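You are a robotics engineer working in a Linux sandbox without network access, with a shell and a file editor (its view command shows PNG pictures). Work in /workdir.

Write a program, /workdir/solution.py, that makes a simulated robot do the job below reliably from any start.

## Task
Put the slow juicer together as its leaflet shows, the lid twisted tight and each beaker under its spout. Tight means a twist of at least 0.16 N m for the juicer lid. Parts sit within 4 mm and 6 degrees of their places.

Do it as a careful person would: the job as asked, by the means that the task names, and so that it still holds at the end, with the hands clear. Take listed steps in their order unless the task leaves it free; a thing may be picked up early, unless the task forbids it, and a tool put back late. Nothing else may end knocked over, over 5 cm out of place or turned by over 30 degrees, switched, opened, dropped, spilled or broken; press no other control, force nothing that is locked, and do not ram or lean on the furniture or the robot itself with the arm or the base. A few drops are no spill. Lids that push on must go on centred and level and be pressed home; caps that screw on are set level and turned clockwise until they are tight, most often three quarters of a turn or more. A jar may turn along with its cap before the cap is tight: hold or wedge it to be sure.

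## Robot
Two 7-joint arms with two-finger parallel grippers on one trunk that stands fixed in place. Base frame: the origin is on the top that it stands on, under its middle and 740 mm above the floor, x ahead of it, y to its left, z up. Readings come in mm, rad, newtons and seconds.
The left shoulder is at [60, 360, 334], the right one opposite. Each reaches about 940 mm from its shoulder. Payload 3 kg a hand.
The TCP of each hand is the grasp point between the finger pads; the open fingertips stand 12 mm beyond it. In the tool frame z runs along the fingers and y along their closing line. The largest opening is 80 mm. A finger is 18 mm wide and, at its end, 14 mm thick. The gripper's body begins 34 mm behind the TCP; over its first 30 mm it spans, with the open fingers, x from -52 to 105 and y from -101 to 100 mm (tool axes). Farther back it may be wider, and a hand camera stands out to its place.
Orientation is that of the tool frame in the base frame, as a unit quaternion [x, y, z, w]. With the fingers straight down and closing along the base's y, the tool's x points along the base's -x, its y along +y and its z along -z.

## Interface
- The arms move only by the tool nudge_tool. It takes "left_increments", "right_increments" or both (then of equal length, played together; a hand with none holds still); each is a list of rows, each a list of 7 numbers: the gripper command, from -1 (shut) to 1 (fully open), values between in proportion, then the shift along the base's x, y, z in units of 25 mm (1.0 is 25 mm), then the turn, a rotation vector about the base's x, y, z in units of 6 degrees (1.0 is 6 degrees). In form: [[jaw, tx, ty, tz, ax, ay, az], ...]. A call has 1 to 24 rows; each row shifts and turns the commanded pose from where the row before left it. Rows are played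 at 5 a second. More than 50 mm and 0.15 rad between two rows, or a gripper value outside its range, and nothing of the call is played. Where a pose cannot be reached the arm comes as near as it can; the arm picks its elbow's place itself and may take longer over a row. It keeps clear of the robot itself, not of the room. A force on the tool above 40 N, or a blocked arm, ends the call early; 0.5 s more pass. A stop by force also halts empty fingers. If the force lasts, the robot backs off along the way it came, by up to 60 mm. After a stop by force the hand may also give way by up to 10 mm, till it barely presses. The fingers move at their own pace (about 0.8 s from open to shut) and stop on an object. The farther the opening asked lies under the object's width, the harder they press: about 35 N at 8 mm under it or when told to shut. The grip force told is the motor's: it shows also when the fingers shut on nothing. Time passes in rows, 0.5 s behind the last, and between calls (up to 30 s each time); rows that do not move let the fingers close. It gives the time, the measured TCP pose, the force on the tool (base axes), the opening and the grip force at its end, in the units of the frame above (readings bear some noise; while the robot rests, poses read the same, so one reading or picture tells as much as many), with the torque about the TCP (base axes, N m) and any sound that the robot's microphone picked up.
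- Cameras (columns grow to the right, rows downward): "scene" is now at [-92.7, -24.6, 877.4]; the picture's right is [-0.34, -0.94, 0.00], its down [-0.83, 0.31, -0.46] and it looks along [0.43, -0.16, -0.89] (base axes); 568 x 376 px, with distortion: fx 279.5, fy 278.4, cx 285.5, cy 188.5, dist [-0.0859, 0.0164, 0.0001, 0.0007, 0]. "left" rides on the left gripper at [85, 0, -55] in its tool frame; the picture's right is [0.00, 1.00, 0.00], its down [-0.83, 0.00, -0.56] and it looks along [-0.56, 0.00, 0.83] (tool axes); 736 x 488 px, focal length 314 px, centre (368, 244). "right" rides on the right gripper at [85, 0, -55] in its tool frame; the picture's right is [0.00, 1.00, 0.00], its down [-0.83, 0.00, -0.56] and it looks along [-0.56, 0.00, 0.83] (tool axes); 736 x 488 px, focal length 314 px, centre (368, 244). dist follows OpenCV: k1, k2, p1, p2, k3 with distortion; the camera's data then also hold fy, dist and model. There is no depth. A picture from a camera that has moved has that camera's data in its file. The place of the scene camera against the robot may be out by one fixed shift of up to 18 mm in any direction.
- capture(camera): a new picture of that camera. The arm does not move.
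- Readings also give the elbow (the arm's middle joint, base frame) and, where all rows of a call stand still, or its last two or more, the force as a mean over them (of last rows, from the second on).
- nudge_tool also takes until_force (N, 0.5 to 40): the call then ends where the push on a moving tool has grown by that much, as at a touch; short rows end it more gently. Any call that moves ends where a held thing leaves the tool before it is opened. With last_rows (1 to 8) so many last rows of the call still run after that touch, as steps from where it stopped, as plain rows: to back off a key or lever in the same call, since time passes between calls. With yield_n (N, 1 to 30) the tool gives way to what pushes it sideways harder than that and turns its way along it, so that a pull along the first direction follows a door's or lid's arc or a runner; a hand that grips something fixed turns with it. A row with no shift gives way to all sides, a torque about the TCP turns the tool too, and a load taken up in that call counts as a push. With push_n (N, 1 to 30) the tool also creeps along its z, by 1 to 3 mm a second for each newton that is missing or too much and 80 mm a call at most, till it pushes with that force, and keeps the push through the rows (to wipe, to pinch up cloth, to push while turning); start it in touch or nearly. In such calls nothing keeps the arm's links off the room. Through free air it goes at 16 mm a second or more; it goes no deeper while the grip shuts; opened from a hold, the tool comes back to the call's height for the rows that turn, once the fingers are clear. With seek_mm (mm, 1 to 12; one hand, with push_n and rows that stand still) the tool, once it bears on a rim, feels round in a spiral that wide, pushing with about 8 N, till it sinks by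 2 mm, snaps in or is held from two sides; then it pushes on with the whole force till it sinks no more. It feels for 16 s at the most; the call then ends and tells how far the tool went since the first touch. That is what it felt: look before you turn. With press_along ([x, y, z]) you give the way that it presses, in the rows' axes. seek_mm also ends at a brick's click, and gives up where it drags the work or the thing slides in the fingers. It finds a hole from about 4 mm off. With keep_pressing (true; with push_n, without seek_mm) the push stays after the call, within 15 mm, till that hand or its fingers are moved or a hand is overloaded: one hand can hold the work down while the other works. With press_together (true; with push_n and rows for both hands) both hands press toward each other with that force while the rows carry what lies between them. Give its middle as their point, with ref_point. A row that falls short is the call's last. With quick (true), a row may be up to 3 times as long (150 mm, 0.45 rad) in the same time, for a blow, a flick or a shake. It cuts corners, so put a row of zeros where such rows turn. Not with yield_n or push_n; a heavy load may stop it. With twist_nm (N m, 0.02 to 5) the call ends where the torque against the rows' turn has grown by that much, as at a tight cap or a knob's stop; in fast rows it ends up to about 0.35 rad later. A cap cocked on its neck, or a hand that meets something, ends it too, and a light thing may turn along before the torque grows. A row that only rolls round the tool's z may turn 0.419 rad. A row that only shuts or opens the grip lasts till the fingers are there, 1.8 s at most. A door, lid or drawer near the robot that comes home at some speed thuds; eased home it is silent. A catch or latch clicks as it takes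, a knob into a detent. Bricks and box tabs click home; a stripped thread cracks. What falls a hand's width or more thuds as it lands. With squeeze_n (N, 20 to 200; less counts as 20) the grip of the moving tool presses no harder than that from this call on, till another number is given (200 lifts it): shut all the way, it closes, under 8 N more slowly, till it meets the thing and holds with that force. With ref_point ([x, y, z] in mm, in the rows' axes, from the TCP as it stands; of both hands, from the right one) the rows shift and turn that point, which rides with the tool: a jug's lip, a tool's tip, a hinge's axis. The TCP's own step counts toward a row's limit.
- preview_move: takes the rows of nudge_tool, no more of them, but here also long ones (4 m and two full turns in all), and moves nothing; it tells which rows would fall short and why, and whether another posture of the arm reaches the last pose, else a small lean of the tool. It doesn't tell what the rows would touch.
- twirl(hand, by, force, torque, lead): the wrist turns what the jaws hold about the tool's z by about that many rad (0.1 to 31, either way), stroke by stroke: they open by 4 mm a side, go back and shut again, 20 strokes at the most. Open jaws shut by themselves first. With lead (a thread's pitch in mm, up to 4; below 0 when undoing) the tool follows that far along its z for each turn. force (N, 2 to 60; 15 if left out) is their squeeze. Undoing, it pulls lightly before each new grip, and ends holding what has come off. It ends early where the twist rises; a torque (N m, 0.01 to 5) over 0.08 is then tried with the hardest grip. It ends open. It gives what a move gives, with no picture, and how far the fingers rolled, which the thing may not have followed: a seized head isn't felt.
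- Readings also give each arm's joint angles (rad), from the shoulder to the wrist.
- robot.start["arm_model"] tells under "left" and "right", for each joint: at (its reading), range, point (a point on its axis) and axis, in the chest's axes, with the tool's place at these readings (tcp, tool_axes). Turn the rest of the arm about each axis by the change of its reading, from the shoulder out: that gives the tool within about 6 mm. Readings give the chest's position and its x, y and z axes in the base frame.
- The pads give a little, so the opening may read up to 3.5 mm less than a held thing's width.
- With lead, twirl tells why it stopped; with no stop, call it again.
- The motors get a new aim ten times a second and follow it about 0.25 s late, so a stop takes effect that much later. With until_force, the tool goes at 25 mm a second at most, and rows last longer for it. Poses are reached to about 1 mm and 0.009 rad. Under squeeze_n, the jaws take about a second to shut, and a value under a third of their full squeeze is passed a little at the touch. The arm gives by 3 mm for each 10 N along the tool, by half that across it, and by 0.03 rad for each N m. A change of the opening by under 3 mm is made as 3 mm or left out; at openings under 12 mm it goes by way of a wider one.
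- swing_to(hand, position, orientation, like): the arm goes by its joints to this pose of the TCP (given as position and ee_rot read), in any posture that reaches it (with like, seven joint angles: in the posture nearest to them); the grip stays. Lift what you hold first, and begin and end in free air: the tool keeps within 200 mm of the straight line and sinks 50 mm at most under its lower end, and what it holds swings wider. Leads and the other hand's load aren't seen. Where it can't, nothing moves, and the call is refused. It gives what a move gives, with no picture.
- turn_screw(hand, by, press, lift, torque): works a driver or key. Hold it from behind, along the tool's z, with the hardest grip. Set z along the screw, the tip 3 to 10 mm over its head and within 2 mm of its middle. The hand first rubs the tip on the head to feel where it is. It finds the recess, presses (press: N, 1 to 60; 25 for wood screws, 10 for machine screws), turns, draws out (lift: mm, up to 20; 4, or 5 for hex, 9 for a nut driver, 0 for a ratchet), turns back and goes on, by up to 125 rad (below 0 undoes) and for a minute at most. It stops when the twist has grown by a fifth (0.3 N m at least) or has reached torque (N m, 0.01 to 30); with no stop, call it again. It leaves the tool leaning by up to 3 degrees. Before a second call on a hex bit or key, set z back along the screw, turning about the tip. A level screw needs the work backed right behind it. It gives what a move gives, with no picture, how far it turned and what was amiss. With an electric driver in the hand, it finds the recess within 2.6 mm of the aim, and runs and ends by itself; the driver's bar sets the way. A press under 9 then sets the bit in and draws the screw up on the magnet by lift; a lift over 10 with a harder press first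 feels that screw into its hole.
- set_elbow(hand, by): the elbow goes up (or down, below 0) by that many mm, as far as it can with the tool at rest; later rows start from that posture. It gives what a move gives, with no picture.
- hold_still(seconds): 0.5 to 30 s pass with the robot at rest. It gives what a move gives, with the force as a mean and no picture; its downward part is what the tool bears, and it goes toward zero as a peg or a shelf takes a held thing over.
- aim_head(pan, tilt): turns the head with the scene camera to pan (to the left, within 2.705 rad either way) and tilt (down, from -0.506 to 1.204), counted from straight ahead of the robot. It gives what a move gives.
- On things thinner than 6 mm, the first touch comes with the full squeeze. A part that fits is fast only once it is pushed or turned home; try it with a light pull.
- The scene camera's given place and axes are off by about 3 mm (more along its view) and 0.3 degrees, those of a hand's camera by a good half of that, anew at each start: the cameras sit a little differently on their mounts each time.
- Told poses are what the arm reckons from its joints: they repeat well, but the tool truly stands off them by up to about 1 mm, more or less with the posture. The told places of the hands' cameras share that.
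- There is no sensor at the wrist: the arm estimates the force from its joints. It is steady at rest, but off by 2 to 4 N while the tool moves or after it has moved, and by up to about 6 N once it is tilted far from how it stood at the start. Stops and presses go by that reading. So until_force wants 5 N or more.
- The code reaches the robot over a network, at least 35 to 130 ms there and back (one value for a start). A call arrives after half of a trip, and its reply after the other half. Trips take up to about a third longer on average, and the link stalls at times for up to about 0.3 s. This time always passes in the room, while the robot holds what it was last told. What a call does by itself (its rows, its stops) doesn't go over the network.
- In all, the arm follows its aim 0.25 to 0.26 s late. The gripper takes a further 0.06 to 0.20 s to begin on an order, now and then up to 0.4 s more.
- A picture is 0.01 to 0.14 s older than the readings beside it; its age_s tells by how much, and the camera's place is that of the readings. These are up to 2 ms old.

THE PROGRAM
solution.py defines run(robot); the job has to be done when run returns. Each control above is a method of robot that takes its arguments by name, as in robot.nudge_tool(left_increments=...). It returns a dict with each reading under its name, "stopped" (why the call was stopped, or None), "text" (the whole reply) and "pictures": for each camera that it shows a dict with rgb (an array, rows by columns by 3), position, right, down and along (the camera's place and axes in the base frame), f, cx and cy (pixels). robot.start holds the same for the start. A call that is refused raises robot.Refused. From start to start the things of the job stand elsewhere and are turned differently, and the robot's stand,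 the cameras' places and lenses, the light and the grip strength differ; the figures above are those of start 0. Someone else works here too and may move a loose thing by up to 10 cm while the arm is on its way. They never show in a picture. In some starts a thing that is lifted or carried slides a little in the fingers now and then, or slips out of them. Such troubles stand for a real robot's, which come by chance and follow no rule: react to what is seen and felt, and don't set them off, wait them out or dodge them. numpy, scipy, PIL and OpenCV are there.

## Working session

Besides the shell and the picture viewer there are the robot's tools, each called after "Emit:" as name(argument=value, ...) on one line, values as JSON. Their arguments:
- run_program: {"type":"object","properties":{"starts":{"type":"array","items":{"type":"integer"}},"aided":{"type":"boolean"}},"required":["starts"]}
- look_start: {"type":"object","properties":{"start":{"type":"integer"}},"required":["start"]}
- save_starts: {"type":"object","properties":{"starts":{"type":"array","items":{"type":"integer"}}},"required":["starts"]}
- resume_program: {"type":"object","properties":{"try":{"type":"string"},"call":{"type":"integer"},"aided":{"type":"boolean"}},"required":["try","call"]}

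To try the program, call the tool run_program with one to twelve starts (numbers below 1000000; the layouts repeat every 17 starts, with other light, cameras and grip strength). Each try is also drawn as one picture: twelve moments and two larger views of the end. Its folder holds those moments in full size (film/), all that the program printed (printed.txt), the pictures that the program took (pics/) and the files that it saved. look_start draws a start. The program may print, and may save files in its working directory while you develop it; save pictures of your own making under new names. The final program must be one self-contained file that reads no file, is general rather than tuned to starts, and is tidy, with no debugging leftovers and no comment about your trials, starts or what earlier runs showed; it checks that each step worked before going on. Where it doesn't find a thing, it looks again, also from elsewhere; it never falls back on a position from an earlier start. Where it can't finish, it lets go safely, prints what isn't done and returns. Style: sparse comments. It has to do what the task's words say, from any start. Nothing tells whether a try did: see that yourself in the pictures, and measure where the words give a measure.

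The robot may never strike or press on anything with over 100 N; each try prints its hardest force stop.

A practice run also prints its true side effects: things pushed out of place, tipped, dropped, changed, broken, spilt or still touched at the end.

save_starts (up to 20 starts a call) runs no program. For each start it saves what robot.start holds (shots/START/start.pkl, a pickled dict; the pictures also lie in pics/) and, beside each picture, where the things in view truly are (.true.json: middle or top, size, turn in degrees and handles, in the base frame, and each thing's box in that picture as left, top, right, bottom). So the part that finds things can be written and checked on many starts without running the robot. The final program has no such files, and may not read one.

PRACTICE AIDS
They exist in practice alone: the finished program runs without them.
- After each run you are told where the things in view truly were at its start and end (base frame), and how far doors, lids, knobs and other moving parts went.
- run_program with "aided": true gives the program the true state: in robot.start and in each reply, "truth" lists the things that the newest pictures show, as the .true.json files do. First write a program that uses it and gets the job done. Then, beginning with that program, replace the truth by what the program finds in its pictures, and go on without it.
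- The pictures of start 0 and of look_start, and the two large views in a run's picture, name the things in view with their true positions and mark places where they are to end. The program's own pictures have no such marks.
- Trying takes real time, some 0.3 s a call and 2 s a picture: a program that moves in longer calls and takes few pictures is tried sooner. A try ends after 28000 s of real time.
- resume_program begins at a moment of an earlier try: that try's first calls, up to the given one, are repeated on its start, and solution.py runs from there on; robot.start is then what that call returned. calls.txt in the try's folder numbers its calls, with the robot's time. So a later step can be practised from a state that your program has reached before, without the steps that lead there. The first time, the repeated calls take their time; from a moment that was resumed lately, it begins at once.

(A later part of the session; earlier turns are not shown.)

```bash
cd /workdir && cat src/g_find.py src/h_scene.py
```

```text
# ---------------------------------------------------------------- finding

LEAFLET = Part("leaflet", (), ((0, 0, 210, 265),), None, period=2 * np.pi,
               lines=(((-95, -210, 2), (-95, 210, 2)), ((95, -210, 264), (95, 210, 264)),
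                      ((-95, -210, 2), (95, -210, 264)), ((-95, 210, 2), (95, 210, 264))))
TABLE_WIDTH = 1220.0


def learn_wood(views):
    grid = flat_grid((100, -500), (500, 400), 8)
    views[0].lens.wood = np.median(np.vstack([view.tone(grid)[view.sees(grid)] for view in views]), 0) * (1, 1, 0)


def measure_room(views, room):
    """Finds the walls, where the wood ends, and the leaflet."""
    grid = flat_grid((100, -1000), (900, 800), 4)
    x, y = grid[0, :, 0], grid[:, 0, 1]
    wood = np.any([view.shows("wood", grid) & view.sees(grid) for view in views], 0)
    across = ndimage.uniform_filter1d(wood[:, x < 500].mean(1), int(TABLE_WIDTH / 4), mode="constant")
    room.side = y[across.argmax()] - TABLE_WIDTH / 2
    room.edge = room.side + TABLE_WIDTH
    on_table = (y > room.side) & (y < room.edge)
    room.front = x[np.cumsum(wood[on_table].mean(0) - 0.3).argmax()]
    bare = ndimage.uniform_filter1d(wood[:, (x > room.front - 170) & (x < room.front - 60)].mean(1) + ~on_table, 105)
    spot = np.array([room.front - 115, y[bare.argmin()], 0])
    pose, _ = max((best_shift(views, LEAFLET, Pose(spot, rot(2, yaw * DEG)), 24) for yaw in range(-3, 4)),
                  key=lambda found: found[1])
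    right, left = pose.point(LEAFLET.lines[0])
    room.leaflets = [(right[1] - 6, left[1] + 6, min(right[0], left[0])), (room.edge, 3000.0, room.front - 215)]


def merit(views, part, pose, others=()):
    """Near 1 where a part stands plainly at that pose, under 0.25 where it doesn't."""
    colour, radius, height = part.patch
    tint = colouring(views, colour, pose.point(circle(radius, height, 3)[:, :3]))
    return agreement(views, part, pose, others=others, turned=False)[0][0] * (0.4 + tint)


def presence(view, part, pose, others):
    """How well the edges of one view follow the part's outline, 0 if little of it shows."""
    score, share = agreement([view], part, pose, others=others)
    return score[0] * (share + 0.1) / max(share, 0.15)


def belied(views, part, pose, others):
    """Whether a view that should show the part plainly does not."""
    return any(agreement([view], part, pose, others=others)[1] > 0.5 and presence(view, part, pose, others) < 0.2
               for view in views)


def overlaps(part, pose, other, other_pose):
    return norm((pose.position - other_pose.position)[:2]) < 0.8 * (part.posts[0][2] + other.posts[0][2])


def on_its_side(views, part, room, low, high, others):
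    """The best fitting pose of a lying part where its colour shows and nothing else stands, or None."""
    def tint(points):
        seen = [visible(view, points, others) for view in views]
        return sum(view.shows(part.patch[0], points) & mask for view, mask in zip(views, seen)) / (sum(seen) + 0.3)

    def plausible(pose):
        axis = pose.point(part.lying.point(np.outer(np.linspace(0.1, 0.9, 12), part.height * UP)))
        posts = [post for other in others for post in other.standing_posts()]
        return (tint(axis).mean() > 0.4 and agreement(views, part, pose, others=others)[1] > 0.45 * len(views)
                and post_gap(axis * (1, 1, 0), np.zeros(1), posts) > 2 and room.has_place(axis).all())

    grid = flat_grid(low, high, 5, part.height / 2)
    coloured = tint(grid.reshape(-1, 3)).reshape(grid.shape[:2])
    score = blur(coloured, 3) - blur(coloured, 9)
    peaks = (score == ndimage.maximum_filter(score, 9)) & (score > 0.1) & room.has_place(grid)
    poses = []
    for spot in grid[peaks][np.argsort(-score[peaks])[:5]] * (1, 1, 0):
        pose, _ = max((best_shift(views, part, upright(spot, yaw * DEG), 22, others) for yaw in range(0, 360, 8)),
                      key=lambda found: found[1])
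        poses += [fit(views, [part], [pose @ upright((0, 0, 0), yaw)], others=others)[0] for yaw in (0, np.pi)]
    return max(filter(plausible, poses), key=lambda pose: agreement(views, part, pose, others=others)[0][0], default=None)


def identify(views, parts, room, low, high, standing, others=()):
    """Poses on the table for those of the parts that show between low and high, beside what is known to stand."""
    offers = []
    for part in parts:
        for spot in likely_spots(views, part, room, low, high, 7):
            pose, _ = best_shift(views, part, Pose(spot), 7.5, others, turned=False)
            offers.append((merit(views, part, pose, others), part, pose))
    found, taken = {}, [(part, part.pose) for part in standing]
    for score, part, pose in sorted(offers, key=lambda offer: -offer[0] * offer[1].posts[0][2] ** 0.3):
        if score > 0.3 and part not in found and not any(overlaps(part, pose, *other) for other in taken):
            found[part] = best_turn(views, part, pose, others) if part.period else pose
            taken.append((part, pose))
    return found


# ---------------------------------------------------------------- keeping track of the things

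# Places of the right hand's camera, with the hand's turn and lean in degrees; mirrored for the left.
SURVEY = (((390, -330, 500), 0, 32), ((470, -330, 450), 80, 22), ((440, -330, 430), 165, 15), ((290, -30, 470), 50, 28))
SURE = 0.38
LOOSE = (3, 3, 3, 0.04, 0.04, 0.2)
NEARLY_LEVEL = (3, 3, 1.5, 0.003, 0.003, 0.2)
STEADY = (0.5, 0.5, 0.01, 1e-4, 1e-4, 0.01)


def viewpoint(point, yaw, tilt, distance):
    """The tool pose whose camera has the point a little above the picture's middle, clear of the fingers."""
    axes = tool_frame(yaw, tilt)
    return Pose(point - axes @ CAMERA.point(distance * np.array([0, -0.24, 0.97])), axes)


def halfway(a, b):
    return upright((a.position + b.position) / 2, a.yaw + wrap(b.yaw - a.yaw) / 2)


def levelled(part, pose):
    middle = part.height / 2 * UP
    return upright(pose.point(middle) - middle, pose.yaw * bool(part.period))


class Scene:
    """Where the parts are, as the hands' cameras show."""

    def __init__(self, rig, parts):
        self.rig, self.parts, self.base = rig, parts, parts["base"]
        self.lenses = {hand: Lens() for hand in HANDS}
        self.fitted = {self.base: upright((0, 0, 0))}
        self.carried = {}
        self.shapes = {part: [replace(part), toppled(part)] if part.resting else [part] for part in parts.values()}

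    def look(self, hand):
        rig, other = self.rig, other_hand(hand)
        reply = rig.robot.capture(camera=hand)
        note_picture(reply, rig, hand)
        own = arm_spheres(hand, rig.joints(hand))[:np.sum(LINKS[:, 0] < 5)]
        spheres = np.vstack([MAST, own, arm_spheres(other, rig.joints(other))])
        return View(reply["pictures"][hand], self.lenses[hand], rig.read(hand, "opening"), spheres)

    def looks_round(self, point, distance, hands=HANDS):
        """Views of a point from one side after another."""
        for hand in sorted(hands, key=lambda hand: abs(norm((point - SHOULDER * MIRROR[hand])[:2]) - 450)):
            for yaw in np.array([0, 100, 200, 280, 50, 150]) * DEG * MIRROR[hand][1]:
                for tilt in (10 * DEG, -10 * DEG, 30 * DEG):
                    tool = viewpoint(point, yaw, tilt, distance)
                    if len(postures(hand, tool)):
                        self.rig.park(other_hand(hand))
                        if self.rig.reach(hand, tool):
                            yield self.look(hand)
                            break

    def loose(self):
        return [part for part in self.parts.values() if part not in self.fitted and part.pose]

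    def juicer(self):
        return joined(self.base, self.fitted)

    def model(self, part):
        return self.juicer() if part is self.base else part

    def in_hand(self):
        return [replace(opaque(part), pose=self.rig.pose(hand) @ grasp.tool.inverse)
                for part, (hand, grasp) in self.carried.items()]

    def around(self, part):
        """What else stands on the table or is held."""
        standing = self.loose() + ([self.juicer()] if self.base.pose else [])
        return [other for other in standing + self.in_hand() if other.name != part.name]

    def put(self, part, pose):
        self.parts[part.name].pose = pose
        for member, place in self.fitted.items() if part.name == "base" else ():
            member.pose = pose @ place

    def bounds(self, point=None, reach=0):
        room = self.rig.room
        low, high = np.array([-45, room.side]), np.array([room.front, room.edge])
        return (low, high) if point is None else (np.maximum(low, point[:2] - reach), np.minimum(high, point[:2] + reach))

    def survey(self):
        """Finds the room's bounds and the parts, and learns how the cameras sit."""
        rig, views = self.rig, []
        for hand in sorted(HANDS, key=lambda hand: -rig.pose(hand).position[2]):
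            rig.park(hand)
        for hand in HANDS:
            own = [self.look(hand)]
            for spot, yaw, tilt in SURVEY:
                axes = tool_frame(yaw * DEG * MIRROR[hand][1], tilt * DEG)
                if rig.reach(hand, Pose(spot * MIRROR[hand] - axes @ CAMERA.position, axes)):
                    own.append(self.look(hand))
            rig.park(hand)
            learn_wood(own)
            views += own
        measure_room(views, rig.room)
        found = identify(views, self.parts.values(), rig.room, *self.bounds(), [])
        for part, pose in found.items():
            part.pose = pose
        for part, pose in zip(found, fit(views, list(found), list(found.values()), others=found, lenses=list(self.lenses.values()))):
            part.pose = pose
            note("survey", part, pose)
        for part in self.parts.values():
            if not part.pose:
                self.find(part)
        for hand in HANDS:
            self.calibrate(hand)

    def calibrate(self, hand):
        """Refines a camera's place, and the base's, with close views from several sides."""
        base, lens, views = self.base, self.lenses[hand], []
        height = max(part.seat[2] + part.height for part in self.fitted) - 54
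        for view in islice(self.looks_round(base.pose.point(height * UP), 270, [hand]), 4):
            before = base.pose
            if self.spot(base, view):
                views = views * int(apart(before, base.pose) < 6) + [view]
        if len(views) > 2:
            lens.doubt = lens.doubt * 0.6
            model, others = self.juicer(), self.around(base)
            self.put(base, fit(views, [model], [best_turn(views, model, base.pose, others)], others=others, lenses=[lens])[0])
            note("calibrated", base, base.pose, len(views), lens.error * (1, 1, 1, 57.3, 57.3, 57.3))

    def base_stays(self, view):
        """Whether a view agrees with the base's known pose, which it then refines."""
        model, others, known = self.juicer(), self.around(self.base), self.base.pose
        if agreement([view], model, known, others=others)[1] < 0.2:
            debug("base hardly shows")
            return True
        pose, = fit([view], [model], [known], STEADY, others, reaches=(3, 2, 2, 1.5))
        stays = apart(pose, known) < 3 and presence(view, model, pose, others) > 0.27
        if stays and apart(pose, known) < 2:
            self.put(self.base, halfway(known, pose))
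        note("stays", self.base, self.base.pose, presence(view, model, pose, others), apart(pose, known), stays)
        return stays

    def follow_base(self, hand):
        """Measures the base anew. Returns whether it is where it was."""
        before = self.base.pose
        if not self.spot(self.base, self.look(hand)):
            self.find(self.base, before.position, [hand])
        self.calibrate(hand)
        return apart(before, self.base.pose) < 3 and abs(wrap(before.yaw - self.base.pose.yaw)) < 2 * DEG

    def search(self, views, part, low, high):
        """The pose of a part on the table between low and high, away from all else that is known, or None."""
        model, others = self.model(part), self.around(part)
        members = self.fitted if part is self.base else [part]
        known = [other for other in self.parts.values() if other.pose and other not in members] + self.in_hand()
        standing = [other for other in others if other.pose.position[2] < 20]
        hiding = [bulk(other) for other in known]
        if part.lying:
            pose = on_its_side(views, part, self.rig.room, low, high, hiding)
        else:
            pose = identify(views, [model], self.rig.room, low, high, standing, hiding).get(model)
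        return pose if pose and not belied(views, model, pose, others) else None

    def spot(self, part, view, reach=135):
        """Updates a standing part's pose from a view. Returns whether it shows there or within reach."""
        if part.pose.position[2] > 3:
            pose = self.see_on_juicer(part, part.pose, view)
            part.pose = levelled(part, pose) if pose else part.pose
            return pose is not None
        model, others = self.model(part), self.around(part)
        pose, _ = best_shift([view], model, part.pose, 7, others)
        score = presence(view, model, pose, others)
        if score < SURE:
            moved = self.search([view], part, *self.bounds(part.pose.position, reach))
            if moved and presence(view, model, moved, others) > score + 0.1:
                pose, score = moved, presence(view, model, moved, others)
                debug("MOVED", part.name, part.pose.position, pose.position, score)
        if score > 0.27:
            self.put(part, fit([view], [model], [pose], others=others)[0])
        note("spot", part, part.pose, score)
        return score > 0.27

    def stands(self, part, view, blind=True):
        """Whether a view shows a part at its known pose; blind, if it shows too little of that place to tell."""
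        others = self.around(part)
        if part in self.fitted:
            others = [other for other in self.fitted if other is not part]
        if agreement([view], part, part.pose, others=others)[1] < 0.25:
            return blind
        pose, _ = best_shift([view], part, part.pose, 2.5, others)
        note("stands", part, pose, presence(view, part, pose, others))
        return presence(view, part, pose, others) > 0.25

    def review(self, view, but):
        """Follows other things in plain view that have been moved."""
        for part in self.loose() + [self.base]:
            model, others = self.model(part), self.around(part)
            if part not in but and agreement([view], model, part.pose, others=others)[1] > 0.7:
                if presence(view, model, best_shift([view], model, part.pose, 7, others)[0], others) < 0.2:
                    self.spot(part, view)

    def pick_out(self, views, part, point):
        """Gives a part the shape and pose on the table that fit the views best. Returns whether any does."""
        offers, others = [], self.around(part)
        for shape in reversed(self.shapes[part]):
            part.assume(shape)
            pose = self.search(views, part, *self.bounds(point, 300))
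            if pose:
                pose, = fit(views, [self.model(part)], [pose], others=others)
                offers.append((agreement(views, self.model(part), pose, others=others)[0][0], shape, pose))
                debug("offer", part.name, bool(shape.lying), pose.position, pose.yaw / DEG, offers[-1][0])
        score, shape, pose = max(offers, key=lambda offer: offer[0], default=(0, None, None))
        if score > 0.25:
            part.assume(shape)
            self.put(part, pose)
        return score > 0.25

    def find(self, part, near=None, hands=HANDS):
        """Looks for a part, standing or lying, round a point and then over the whole table."""
        low, high = self.bounds()
        points = [] if near is None else [at_height(near, 30)]
        points += [np.array([x, y, 30]) for x in (110, 560, 330) for y in np.linspace(low[1] + 150, high[1] - 130, 4)]
        for point in points:
            views = []
            for view in islice(self.looks_round(point, 400, hands), 3):
                views.append(view)
                if len(views) > 1 and self.pick_out(views, part, point):
                    note("found", part, part.pose, bool(part.lying))
                    return
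        raise Failure(f"the {part.name} is nowhere to be seen")

    def see_hold(self, part, view):
        """Measures how a carried part sits in the fingers. Returns whether it shows there."""
        hand, grasp = self.carried[part]
        tool = self.rig.pose(hand)
        expected = tool @ grasp.tool.inverse
        model = part
        if grasp.grip.kind == "soft":
            model = squashed(part, grasp.tool.axes[:, 1], self.rig.read(hand, "opening") / grasp.grip.width)
        across, closing = tool.axes[:, 0] * (1, 1, 0), tool.axes[:, 1]
        best, score = None, 0.14
        for reach, swing in ((6, 15), (14, 45)):
            shifts = np.array([a * across + c * closing - down * UP
                               for a in range(-reach, reach + 1) for c in (-1, 0, 1) for down in range(-2, 16)])
            turns = [angle * DEG * closing for angle in range(-swing, swing + 1, 3)]
            pose = best_near([view], model, expected, shifts, turns, tool.position, bias=6 / reach)
            pose, = fit([view], [model], [pose], LOOSE, reaches=(8, 6, 4, 3, 2, 2))
            if np.arccos(min(pose.axes[:, 2] @ expected.axes[:, 2], 1)) < 1.3 * DEG:
                middle = part.height / 2 * UP
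                level = Pose(pose.point(middle) - expected.axes @ middle, expected.axes)
                pose, = fit([view], [model], [level], NEARLY_LEVEL)
            match = agreement([view], model, pose)[0][0]
            note("hold", part, pose, match, pose.position - expected.position)
            if match > score + 0.08:
                best, score = pose, match
            if score > 0.3:
                break
        if best:
            self.carried[part] = hand, Grasp(grasp.grip, best.inverse @ tool)
            self.rig.load[hand] = placed_spheres(tool.inverse @ best, part_spheres(part))
        return best is not None

    def see_on_juicer(self, part, expected, view, least=0.33):
        """The pose of a part that lies about where expected, maybe cocked, or None."""
        others, middle = self.around(part), expected.point(part.height / 2 * UP)
        shifts = np.array([(x, y, z) for x in range(-6, 7) for y in range(-6, 7) for z in range(-4, 18, 2)], float)
        cocked = [lean * DEG * rot(2, angle * DEG)[0] for lean in (7, 14) for angle in range(0, 360, 45)]
        for turns in ([np.zeros(3)], cocked):
            pose = best_near([view], part, expected, shifts, turns, middle, others)
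            pose, = fit([view], [part], [pose], LOOSE, others)
            if pose.lean < 1.5 * DEG and abs(pose.position[2] - expected.position[2]) < 2:
                pose, = fit([view], [part], [upright(at_height(pose.position, expected.position[2]), pose.yaw)], others=others)
            score = agreement([view], part, pose, others=others)[0][0]
            note("seated", part, pose, score)
            if score > least:
                return pose
        return None
```

```bash
cd /workdir && for d in runs/0[3-4]*; do if grep -q "SLIP\|left the tool" $d/debug.txt 2>/dev/null; then echo "== $d"; grep -n "SLIP\|^offer\| found " $d/debug.txt | cut -c1-170 | head -5; fi; done; grep -n "strainer" runs/048_start32/debug.txt | cut -c1-200 | head -40
```

```text
== runs/041_start11
103:SLIP seal 41.7 2.1 [ 269.  -146.3  184.8] ('truly', array([-1. , -0.1,  4.5]), -119.0)
== runs/041_start26
127:SLIP auger 0.8 0.1 [ 184.1 -275.9  139.8] ('truly', array([ 334., -115., -125.]), 142.0)
129:  88 found auger err [ 52.7 -32.2  11. ] tilt 83
133:  106 found auger err [ 52.4 -32.8  11. ] tilt 83
137:  124 found auger err [ 41.7 -32.7  11. ] tilt 83
141:  142 found auger err [ 41.6 -32.1  11. ] tilt 83
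== runs/044_start0
95:SLIP bowl 0.0 27.4 [374.5 112.  114.3] ('truly', array([-298.5,   17.3, -100. ]), 4.0)
97:offer bowl False [376.2 113.6  -0. ] -86.18 0.49
98:  58 found bowl err [-0.1  0.2 -0. ] yaw -0.18 False
179:SLIP auger 0.0 19.1 [419.9  49.9 140. ] ('truly', array([ 374.,  187., -125.]), 105.0)
181:offer auger True [ 546.9 -558.5   -0. ] 97.56 0.39
== runs/048_start29
46:SLIP pulp 40.3 0.1 [392.3 -88.4 169. ] ('truly', array([ 16.8, 103.4, -16. ]), 23.0)
52:offer pulp True [ 493.  -116.9    0. ] -33.73 0.68
53:  34 found pulp err [-1.   1.1  9. ] yaw 40.27 tilt 85 True
55:offer pulp True [ 492.7 -116.8    0. ] -34.09 0.6
56:  36 found pulp err [-1.3  1.2  9. ] yaw 39.91 tilt 85 True
== runs/048_start32
60:SLIP strainer 36.7 0.1 [ 429.7 -145.3  533.1] ('truly', array([-282.4,   78.9,  -43. ]), -1.0)
62:offer strainer False [503.9  26.1   0. ] 0.0 0.55
63:  39 found strainer err [-2.1  0.1  0. ] False
6:  10 survey strainer err [-1.  -0.1 -0. ]
51:PLAN strainer right 0 0.0 1.18 [  0.   0. 140.] None 193.9
52:  33 spot strainer err [-0.7 -1.  -0. ] 0.82
53:  34 spot strainer err [-0.9 -0.7 -0. ] 0.83
54:  35 stands strainer err [-0.6 -1.2 -0. ] 0.73
56:  36 hold strainer err [-0.3 -0.2 -1.5] 0.65 [-0.6  0.9 -1.2]
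59:TROUBLE strainer a swing of the right arm stopped (right hand): the held thing left the tool; the commanded pose is now the measured one
60:SLIP strainer 36.7 0.1 [ 429.7 -145.3  533.1] ('truly', array([-282.4,   78.9,  -43. ]), -1.0)
61:TROUBLE strainer it slipped out of the fingers
62:offer strainer False [503.9  26.1   0. ] 0.0 0.55
63:  39 found strainer err [-2.1  0.1  0. ] False
64:PLAN strainer left 0 0.0 1.12 [  0.   0. 140.] None 223.2
65:  40 spot strainer err [-0.9  0.1 -0. ] 0.82
66:  41 spot strainer err [-1.2  0.  -0. ] 0.82
67:  42 stands strainer err [-1.7 -0.1 -0. ] 0.67
69:  43 hold strainer err [ 0.2 -0.4 -1.1] 0.67 [ 1.1  1.  -1.3]
70:  44 hold strainer err [-0.4 -0.4 -1. ] 0.66 [ 0.2 -0.5  0.2]
72:  45 hold strainer err [-0.1  0.3 -0.9] 0.66 [ 0.5 -0.   0.2]
74:lowered strainer [ 0.4 -1.  -0.5] [0.7 0.9 4.9] False
76:  46 seated strainer err [-0.9  0.   0. ] 0.68
77:PLACE strainer [ 0.9  0.  -0. ] 0.0 0.0 off ('truly', array([ 1.6, -0. ,  0. ]), -151.0)
240:  117 stands strainer err [-2.9  1.3 -0. ] 0.79
```

```bash
cd /workdir && cat src/c_kin.py; cat src/x_topple.py
```

```text
# ---------------------------------------------------------------- arm model
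# The left arm is the mirror image of the right one.

MIRROR = {"left": np.array([1.0, -1.0, 1.0]), "right": np.ones(3)}
SHOULDER = np.array([60.0, -360.0, 334.0])
UPPER_ARM = np.array([82.5, 0.0, 316.0])
FOREARM = np.array([-82.5, 0.0, 384.0])
WRIST = np.array([-88.0, 0.0, 207.0])
JOINT_AXES = (2, 1, 2, 1, 2, 1, 2)
JOINT_LOW = np.array([-2.862, -1.727, -2.862, 0.105, -2.862, -0.575, -3.647])
JOINT_HIGH = np.array([2.862, 1.727, 2.862, 3.036, 2.862, 3.124, 2.076])
PARKED = np.array([0.0, -0.48, 0.0, 1.65, 0.0, 1.97, 0.0])

# Spheres (link, x, y, z, radius) round the links.
LINKS = np.array([
    (0, 0, 0, -290, 78), (0, -70, 0, -290, 85), (0, 0, 0, -225, 68), (0, 0, 0, -165, 62),
    (1, 0, -10, -110, 62), (1, 0, -50, -50, 58), (1, 0, -75, 0, 58), (1, 0, -25, 0, 58),
    (2, 0, 25, 0, 58), (2, 0, 75, 0, 58), (2, 0, 50, 55, 58), (2, 0, 10, 115, 60), (2, 0, 0, 170, 60),
    (3, 0, 0, 220, 60), (3, 25, 25, 270, 56), (3, 82, 60, 316, 54), (3, 82, 20, 316, 54),
    (4, 0, -20, 0, 54), (4, 0, -60, 0, 54), (4, -55, -30, 50, 54), (4, -82, 0, 100, 58),
    (5, 0, 0, -225, 56), (5, 0, 45, -175, 44), (5, 0, 80, -125, 34), (5, 0, 88, -70, 38),
    (5, 0, 80, 0, 50), (5, 0, 30, 0, 50),
    (6, 0, 0, 0, 50), (6, -88, 0, -40, 47), (6, -88, 0, 10, 47),
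    (7, 0, 0, -135, 47), (7, 0, 55, -125, 32), (7, 0, -55, -125, 32)], float)
PALM = np.array([(x, y, -51, 17) for x in (-11, 11) for y in np.linspace(-84, 84, 8)]
                + [(0, y, -80, 30) for y in np.linspace(-72, 72, 5)]
                + [(-38, 0, -62, 19), (90, 0, -62, 23), (55, 0, -88, 16)], float)
MAST = np.array([(0, 0, 50, 62), (10, 0, 120, 55)]
                + [(-20 - 100 * t, 0, 170 + 640 * t, 32) for t in np.linspace(0, 1, 14)]
                + [(-110, 0, 880, 90)], float)
ARM_FEET = ((60.0, 360.0, 106.0, 143.0), (60.0, -360.0, 106.0, 143.0))
ROBOT_FEET = ((60.0, 360.0, 90.0, 143.0), (60.0, -360.0, 90.0, 143.0), (0.0, 0.0, 62.0, 100.0))
CAMERA = Pose(np.array([85.0, 0.0, -55.0]), np.array([(0, 1, 0), (-0.829, 0, -0.559), (-0.559, 0, 0.829)]).T)
# Convex pieces of a finger, as corners (distance from its pad, tool z).
FINGER = (((-2, 14), (15, 14), (17, -6), (-2, -8)), ((2, -6), (17, -6), (29, -24), (28, -40), (12, -40), (12, -20)))


def frames(hand, q):
    """Origins and axes of the eight link frames for postures q (n by 7); the last is the tool's."""
    axes, origin = np.tile(np.eye(3), (len(q), 1, 1)), np.tile(SHOULDER, (len(q), 1))
    all_axes, origins = [axes], [origin]
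    for i, axis in enumerate(JOINT_AXES):
        if i in (3, 4, 6):
            origin = origin + axes @ {3: UPPER_ARM, 4: FOREARM, 6: WRIST}[i]
        axes = axes @ rot(axis, q[:, i])
        all_axes.append(axes)
        origins.append(origin)
    m = MIRROR[hand]
    return np.stack(origins, 1) * m, np.stack(all_axes, 1) * np.outer(m, m)


def tool_pose(hand, q):
    origins, axes = frames(hand, np.atleast_2d(q))
    return Pose(origins[0, 7], axes[0, 7])


def postures(hand, tool, samples=48):
    """Postures that reach a tool pose, sampled along the last joint."""
    m = MIRROR[hand]
    q7 = np.linspace(JOINT_LOW[6], JOINT_HIGH[6], samples)
    r6 = tool.axes * np.outer(m, m) @ rot(2, -q7)
    reach = tool.position * m - r6 @ WRIST - SHOULDER
    l1, l2 = norm(UPPER_ARM), norm(FOREARM)
    found = []
    with np.errstate(invalid="ignore"):
        q4 = (np.arccos((norm(reach) ** 2 - l1 ** 2 - l2 ** 2) / (2 * l1 * l2))
              + np.arcsin(UPPER_ARM[0] / l1) - np.arcsin(FOREARM[0] / l2))
        v = rot(1, -q4) @ UPPER_ARM + FOREARM
        w = np.einsum("nij,ni->nj", r6, reach)
        for flip in (1, -1):
            q6 = flip * np.arccos(v[:, 2] / np.hypot(w[:, 0], w[:, 2])) - np.arctan2(w[:, 0], w[:, 2])
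            q6 = wrap(q6 - 1.5) + 1.5
            u = np.einsum("nij,nj->ni", rot(1, q6), w)
            q5 = wrap(np.arctan2(v[:, 1], v[:, 0]) - np.arctan2(u[:, 1], u[:, 0]))
            r3 = r6 @ rot(1, -q6) @ rot(2, -q5) @ rot(1, -q4)
            for s in (1, -1):
                found.append(np.stack([np.arctan2(s * r3[:, 1, 2], s * r3[:, 0, 2]), s * np.arccos(r3[:, 2, 2]),
                                       np.arctan2(s * r3[:, 2, 1], -s * r3[:, 2, 0]), q4, q5, q6, q7], 1))
        q = np.vstack(found)
        return q[joint_room(q) > 0]


def joint_room(q):
    return np.minimum(q - JOINT_LOW, JOINT_HIGH - q).min(-1)


def follow(hand, q, shift, steps):
    """Postures (steps by n by 7) along a straight tool move made with the least joint motion."""
    start, aim_axes = (f[:, 7] for f in frames(hand, q))
    signs = np.where(np.array(JOINT_AXES) == 2, MIRROR[hand][1], 1.0)
    path = []
    for t in np.linspace(0, 1, steps + 1)[1:]:
        aim = start + t * shift
        for _ in range(3):
            origins, axes = frames(hand, q)
            spin = np.stack([axes[:, i + 1, :, a] for i, a in enumerate(JOINT_AXES)], 1) * signs[:, None]
            jacobian = np.concatenate([np.cross(spin, origins[:, 7:] - origins[:, 1:]) / 1000, spin], 2)
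            twist = np.cross(axes[:, 7], aim_axes, axis=1).sum(2) / 2
            error = np.concatenate([(aim - origins[:, 7]) / 1000, twist], 1)
            square = jacobian.transpose(0, 2, 1) @ jacobian + 1e-4 * np.eye(6)
            q = q + (jacobian @ np.linalg.solve(square, error[..., None]))[..., 0]
        lost = norm(frames(hand, q)[0][:, 7] - aim) > 2
        path.append(np.where(lost[:, None], JOINT_HIGH + 1, q))


def awkwardness(hand, q):
    """Low for an upright elbow and joints far from their ends."""
    elbow = frames(hand, q)[0][:, 4]
    stretch = np.clip(0.9 - q[:, 3], 0, None)
    ends = (0.03 / np.clip(np.minimum(q - JOINT_LOW, JOINT_HIGH - q), 0.03, None)).sum(1)
    highest = SHOULDER[2] + norm(UPPER_ARM) * np.cos(np.hypot(q[:, 1], 0.25))
    return (0.25 * np.abs(q[:, [0, 2, 4]]).sum(1) + 0.15 * np.abs(q[:, 0] - q[:, 2]) + ends + 4 * stretch
            + np.clip(highest - elbow[:, 2], 0, None) / 100)


def link_spheres(hand, q):
    origins, axes = frames(hand, q)
    link = LINKS[:, 0].astype(int)
    return origins[:, link] + np.einsum("nkij,kj->nki", axes[:, link], LINKS[:, 1:4] * MIRROR[hand]), LINKS[:, 4]


def posture_gap(hand, a, b):
    """How far apart the arm stands in two postures, from the elbow on."""
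    spheres = link_spheres(hand, np.array([a, b]))[0][:, LINKS[:, 0] >= 3]
    return norm(spheres[0] - spheres[1]).max()


def finger_spheres(opening):
    shape = [(-4, 7, 6, 6), (4, 7, 6, 6), (0, 7, -3, 9), (0, 17, -22, 11)]
    return np.array([(x, s * (opening / 2 + y), z, r) for x, y, z, r in shape for s in (1, -1)], float)


def sphere_gap(a, ra, b, rb):
    square = (a ** 2).sum(-1)[..., :, None] + (b ** 2).sum(-1)[..., None, :] - 2 * a @ np.swapaxes(b, -1, -2)
    return (np.sqrt(np.maximum(square, 0)) - ra[:, None] - rb).min((-1, -2))


def placed_spheres(pose, spheres):
    return np.column_stack([pose.point(spheres[:, :3]), spheres[:, 3]])


def arm_spheres(hand, q):
    hand_spheres = placed_spheres(tool_pose(hand, q), np.vstack([PALM, finger_spheres(80)]))
    centres, radii = link_spheres(hand, q[None])
    return np.vstack([np.column_stack([centres[0], radii]), hand_spheres])


@dataclass
class Room:
    """The walls, the table's left edge and the leaflets (right end, left end, foot)."""
    front: float = 735.0
    side: float = -535.0
    edge: float = 685.0
    leaflets: tuple = ((-2000.0, 2000.0, 515.0),)

    def gap(self, centres, radii):
        x, y, z = np.moveaxis(centres, -1, 0)
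        gap = np.minimum(self.front - x, y - self.side) - 6
        for right, left, foot in self.leaflets:
            face = 0.81 * (foot - x) + 0.586 * z
            gap = np.minimum(gap, np.maximum.reduce([face, right - y, y - left, z - 268]) - 4)
        return (gap - radii).min(-1)

    def has_place(self, points):
        """Where on the table a part's middle can be."""
        spots, none = points[..., None, :] * (1, 1, 0), np.zeros(1)
        return (self.gap(spots, none) > 0) & (post_gap(spots + UP, none, ROBOT_FEET) > 0)


def post_gap(centres, radii, posts):
    """Free distance of spheres from upright cylinders (x, y, radius, top)."""
    gap = np.full(centres.shape[:-1], 1000.0)
    for x, y, radius, top in posts:
        out, over = np.hypot(centres[..., 0] - x, centres[..., 1] - y) - radius, centres[..., 2] - top
        gap = np.minimum(gap, np.hypot(out.clip(0), over.clip(0)) + np.maximum(out, over).clip(None, 0))
    return (gap - radii).min(-1)


def clearance(room, hand, q, other_q, tips, posts, touched=()):
    """Free distance of each posture from the room, the posts and the robot.

    tips: spheres in the tool frame round the fingers and their load; only they may come near the touched posts.
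    """
    links, link_radii = link_spheres(hand, q)
    origins, axes = frames(hand, q)
    tool = np.vstack([PALM, tips])
    centres = np.concatenate([links, origins[:, 7:] + tool[:, :3] @ axes[:, 7].transpose(0, 2, 1)], 1)
    link = np.concatenate([LINKS[:, 0], np.full(len(PALM), 8), np.full(len(tips), 9)])
    radii = np.concatenate([link_radii, tool[:, 3]])
    wider = radii + 8 * (link < 8)
    fixed = np.vstack([arm_spheres(other_hand(hand), other_q), MAST])

    def between(a, b):
        return sphere_gap(centres[:, a], radii[a], centres[:, b], radii[b]) - 4

    moving = link >= 2
    body = moving & (link < 9)
    return np.minimum.reduce([
        room.gap(centres[:, moving], wider[moving]),
        post_gap(centres[:, moving], wider[moving], posts),
        post_gap(centres[:, body], wider[body], touched) + 2,
        post_gap(centres[:, body], radii[body], ARM_FEET),
        (centres[:, body, 2] - wider[body]).min(1),
        sphere_gap(centres[:, moving], radii[moving], fixed[:, :3], fixed[:, 3]) - 13,
        between(link >= 5, link <= 2), between(link >= 8, link == 3)])


def topple(job, part, sign):
    rig, scene = job.rig, job.scene
    for _ in range(3):
        takes = best_first(p for tilt in (-15, -30, 0) for hand in HANDS for p in ways_to_take(rig, part, part.pose, hand, part.grips[0], tilt * DEG)[:1])
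        grasp, take = takes[0]
        try:
            job.grip(part, Plan(grasp, take)); break
        except Trouble:
            pass
    job.rise(take)
    hand = take.hand
    spots = open_spots(rig, part)[:8]
    for spot in spots[sign % 4:] + spots:
        ways = ways_to_table(rig, hand, grasp, Pose(spot))
        if ways: break
    there, way = ways[len(ways) // 4]
    rig.enter(way)
    rig.glide(hand, way.tool.raised(30), step=20)
    tool = rig.aim[hand]
    rig.glide(hand, Pose(tool.position, tool.axes @ rot(1, 70 * DEG)))
    rig.glide(hand, rig.aim[hand].raised(-30), step=8, until_force=6)
    rig.lift(hand, 4)
    rig.set_jaws(hand, 80)
    rig.call('hold_still', seconds=0.5)
    job.put_out_of_hand(part, upright(spot))
    rig.lift(hand, 150)
    debug('TOPPLED', part.name, len(PICS))


_install = Job.install


def install(job, part):
    if part.resting:
        try:
            topple(job, part, int(job.rig.state['time']))
        except Exception as e:
            debug('harness', part.name, repr(e))
    _install(job, part)


Job.install = install
```

```bash
cd /workdir && grep -n "cage\|PLACE bowl" runs/048_start33/debug.txt | cut -c1-170 | head -70; echo; grep -n "sieve\|STOP\|PLACE" runs/048_start32/debug.txt | cut -c1-190 | sed -n 5,50p
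```

```text
5:  10 survey cage err [-0.9  0.6  0. ] yaw 0.37
86:PLACE bowl [-0.   0.2 -0. ] 0.0 0.28 off ('truly', array([0.6, 0.4, 0. ]), 1.0)
101:PLAN cage right 0 0.0 1.0 [  0.   0. 140.] None 352.6
102:  59 spot cage err [-0.6 -0.1  0. ] yaw 0.34 0.75
103:  60 spot cage err [-0.6 -0.6 -0. ] yaw 0.34 0.76
104:  61 stands cage err [-1.2 -0.3 -0. ] yaw 0.34 0.69
106:  62 hold cage err [-1.  -0.4 -0.5] yaw 0.25 0.72 [ 0.4 -0.2 -0.5]
107:  63 hold cage err [-0.5 -0.6  0.3] yaw 0.18 0.64 [-0.2  0.2  0.1]
109:  64 hold cage err [-1.1 -0.4 -0.7] yaw -0.4 0.63 [0.2 0.2 0.3]
111:lowered cage [ 0.2  0.3 -0. ] [-3.  -1.2  1.8] False
113:  65 seated cage err [-0.6  0.4 -0. ] yaw -0.61 0.62
114:PLACE cage [ 1.2  3.  -0. ] 0.0 -1.05 off ('truly', array([0.8, 3.1, 0. ]), 0.0)
115:TROUBLE cage it does not sit right
116:PLAN cage right 0 0.0 0.38 [ 0.  0. 81.] [300. 142.   0.] 395.6
117:  66 seated cage err [-0.6  0.1 -0. ] yaw -0.15 0.65
118:  67 seated cage err [-0.6 -0.1 -0. ] yaw -0.15 0.65
119:  68 stands cage err [-0.7  0.2 -0. ] yaw -0.15 0.62
121:  69 hold cage err [-0.7 -0.3 -0.3] yaw 0.46 0.64 [-0.5 -0.2 -0.4]
122:  70 hold cage err [-0.6 -0.4 -0.2] yaw 0.15 0.66 [-1.  -0.2  0.1]
123:put down cage -0.02
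124:PLAN cage right 0 0.0 0.95 [  0.   0. 140.] None 447.2
125:  71 spot cage err [-1.1 -0.6 -0. ] yaw -0.06 0.73
126:  72 spot cage err [-1.2 -0.6 -0. ] yaw -0.03 0.74
127:  73 stands cage err [-0.9 -0.2 -0. ] yaw -0.03 0.72
129:  74 hold cage err [-0.2 -0.2 -0.5] yaw -0.41 0.71 [-0.9  0.8 -0.1]
130:  75 hold cage err [-0.6 -0.5 -0.4] yaw -0.48 0.64 [ 0.  -0.1 -0.1]
132:  76 hold cage err [-0.2 -0.4  0.1] yaw -0.49 0.64 [ 0.1 -0.  -0.1]
134:lowered cage [ 0.1 -0.1 -0.3] [-1.3 -1.6 -1.7] True
136:  77 seated cage err [-0.8 -0.5 -0. ] yaw -0.34 0.62
137:PLACE cage [ 2. -2. -0.] 0.0 5.32 off ('truly', array([ 1.1, -1.9,  0. ]), 6.0)
138:TROUBLE cage it does not sit right
139:PLAN cage right 0 0.0 0.37 [ 0.  0. 81.] [300. 142.   0.] 484.1
140:  78 seated cage err [-0.9 -0.5 -0. ] yaw -0.03 0.66
141:  79 seated cage err [-0.9 -0.8 -0. ] yaw 0.03 0.64
142:  80 stands cage err [-0.6 -0.4 -0. ] yaw 0.03 0.64
144:  81 hold cage err [-0.6  0.3 -0.1] yaw -0.24 0.65 [-0.4 -0.8  0.1]
145:  82 hold cage err [-0.7  0.   0.1] yaw 0.04 lean 0.31 0.66 [-0.8 -0.1 -0.7]
146:put down cage -0.15
147:PLAN cage right 0 0.0 0.95 [  0.   0. 140.] None 529.7
148:  83 spot cage err [-0.7  0.2 -0. ] yaw -0.15 0.65
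149:  84 spot cage err [-0.8  0.1 -0. ] yaw -0.07 0.75
150:  85 stands cage err [-0.9 -0.  -0. ] yaw -0.07 0.71
152:  86 hold cage err [-0.9 -0.1  0.2] yaw -0.49 lean 0.32 0.7 [-0.2  0.1  0.5]
153:  87 hold cage err [-0.3 -0.2 -0.7] yaw -0.71 0.64 [-0.2 -0.  -0.6]
155:  88 hold cage err [-0.   0.4 -0.3] yaw 0.27 0.63 [ 0.   0.1 -0.1]
157:lowered cage [-0.6 -0.6 -0.4] [-3.8 -0.2 -1.5] True
159:  89 seated cage err [-1.1 -0.3 -0. ] yaw -7.06 0.6
160:PLACE cage [ 3.8 -2.2 -0. ] 0.0 0.63 off ('truly', array([ 3.1, -1.8,  0. ]), 8.0)
161:TROUBLE cage it does not sit right
162:PLAN cage right 0 0.0 0.38 [ 0.  0. 81.] [300. 142.   0.] 565.9
163:  90 seated cage err [-0.9 -0.2 -0. ] yaw -11.79 0.61
164:  91 seated cage err [-0.6 -0.3 -0. ] yaw -11.92 0.6
165:  92 stands cage err [-1.2 -0.5 -0. ] yaw -11.92 0.61
167:  93 hold cage err [-0.5 -0.8 -0. ] yaw -11.92 0.61 [-0.5 -0.6 -0.1]
168:  94 hold cage err [ 0.1 -0.8  0.3] yaw -11.98 0.64 [ 0.3 -0.2 -0.3]
169:put down cage -0.1
170:PLAN cage right 0 0.0 0.95 [  0.   0. 140.] None 611.7
171:  95 spot cage err [-1.   0.4 -0. ] yaw -12.22 0.7
172:  96 spot cage err [-1.1  0.1 -0. ] yaw -12.28 0.71
173:  97 stands cage err [-1.2  0.4 -0. ] yaw -12.28 0.68
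175:  98 hold cage err [-0.5  0.1 -0.6] yaw -12.47 0.67 [-1.4  0.7  0.1]
176:  99 hold cage err [-0.3 -0.1  0. ] yaw -11.49 0.6 [ 0.6  0.5 -0.3]
178:  100 hold cage err [-0.5 -0.1 -0.4] yaw -11.44 0.61 [-0.3  0.   0.1]
180:lowered cage [-0.2  0.5 -0.1] [-0.3 -1.  -2. ] True
182:  101 seated cage err [-0.7  0.2 -0. ] yaw -12.47 0.65
183:PLACE cage [ 0.1 -0.  -0. ] 0.0 0.21 off ('truly', array([0., 0., 0.]), 13.0)

77:PLACE strainer [ 0.9  0.  -0. ] 0.0 0.0 off ('truly', array([ 1.6, -0. ,  0. ]), -151.0)
91:PLACE bowl [-0.1  0.3  0. ] 0.0 -0.11 off ('truly', array([0.6, 0.5, 0. ]), 0.0)
97:STOP nudge_tool {} [[0.03499999999999992, 0.0, 0.0, 0.9499983635157113, 0.0, 0.0, 0.0]] stopped in row 4 (left hand): the held thing left the tool; the commanded pose is now the measured 
106:PLACE seal [-1.1 -0.1 -0. ] 0.0 0.0 off ('truly', array([0. , 0. , 0.5]), 80.0)
120:PLACE cage [-2.7  0.9 -0. ] 0.0 1.06 off ('truly', array([-1.3,  1.8,  0. ]), -179.0)
121:PLAN sieve left 0 15.0 1.9 [  0.   0. 140.] None 381.4
122:  68 spot sieve err [-1.2 -0.3 -0. ] 0.81
123:  69 spot sieve err [-1.2 -0.2 -0. ] 0.68
124:  70 stands sieve err [-1.  0. -0.] 0.67
126:  71 hold sieve err [-0.4 -0.2 -0.8] 0.7 [ 0.5  0.2 -0.2]
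127:  72 hold sieve err [-0.7 -0.4 -0.5] 0.64 [-0.   0.5 -0.5]
129:  73 hold sieve err [-0.8  0.3 -1. ] 0.65 [ 0.1 -0.1 -0.1]
131:lowered sieve [-0.6  0.3  8.3] [3.4 0.4 0.7] True
132:lowered sieve [ 1.6 -1.4 -0.9] [2.4 1.3 3.9] False
134:  74 seated sieve err [-0.8 -0.7 -0. ] 0.62
135:PLACE sieve [ 0.7  2.4 -0. ] 0.0 0.0 off ('truly', array([0.6, 2.1, 0. ]), -116.0)
136:TROUBLE sieve it does not sit right
137:PLAN sieve right 0 0.0 0.34 [ 0.  0. 93.] [360.  76.   0.] 444.7
138:  75 seated sieve err [-1.6  0.1 -0. ] 0.63
139:  76 seated sieve err [-1.5 -0.3 -0. ] 0.57
140:  77 stands sieve err [-1.4 -0.8 -0. ] 0.56
142:  78 hold sieve err [-1.5  0.5 -1.1] 0.65 [-0.5  0.4 -0.6]
143:  79 hold sieve err [-1.1 -0.  -0.1] 0.73 [0.2 1.1 0.2]
144:put down sieve -0.18
145:PLAN sieve left 0 0.0 0.61 [  0.   0. 140.] None 494.8
146:  80 spot sieve err [ 0.3  0.  -0. ] 0.75
147:MOVED sieve [361.3  77.   -0. ] [400.7  27.3   0. ] 0.66
148:  81 spot sieve err [-0.6 -0.4 -0. ] 0.66
149:TROUBLE sieve it has been moved
150:PLAN sieve left 0 0.0 0.68 [  0.   0. 140.] None 510.9
151:  82 spot sieve err [-0.4 -0.7 -0. ] 0.7
152:  83 spot sieve err [-0.2 -0.7 -0. ] 0.65
153:  84 stands sieve err [-0.2 -0.6 -0. ] 0.6
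155:  85 hold sieve err [ 1.  -0.7 -1.4] 0.66 [-0.2 -0.3 -1. ]
156:  86 hold sieve err [ 0.2 -1.3 -0.7] 0.63 [-0.1 -0.1 -0.3]
158:  87 hold sieve err [ 0.4 -0.6 -0.3] lean 0.36 0.65 [-0.2 -0.1  0.6]
160:lowered sieve [-0.7 -0.8  8.7] [0.1 0.5 1.3] True
161:lowered sieve [ 2.2 -0.5 -0.3] [1.2 2.9 4.1] False
163:  88 seated sieve err [-0.2 -0.1 -0. ] 0.53
164:PLACE sieve [-0.8  1.9 -0. ] 0.0 0.0 off ('truly', array([-0.3,  2. ,  0. ]), -96.0)
182:PLACE auger [-0.  0.  0.] 0.0 0.0 off ('truly', array([0., 0., 0.]), -1.0)
210:PLACE lid [-1.5  0.2 -0. ] 0.0 0.0 tight ('truly', array([-1.2,  0.8,  0. ]), -77.0)
224:PLACE hopper [-1.5  0.5 -0. ] 0.0 0.0 tight ('truly', array([-2.1,  0.6,  0. ]), -156.0)
238:PLACE pusher [-0.9  0.5  0. ] 0.0 0.0 tight ('truly', array([-1.2,  0.8,  0. ]), -104.0)
```

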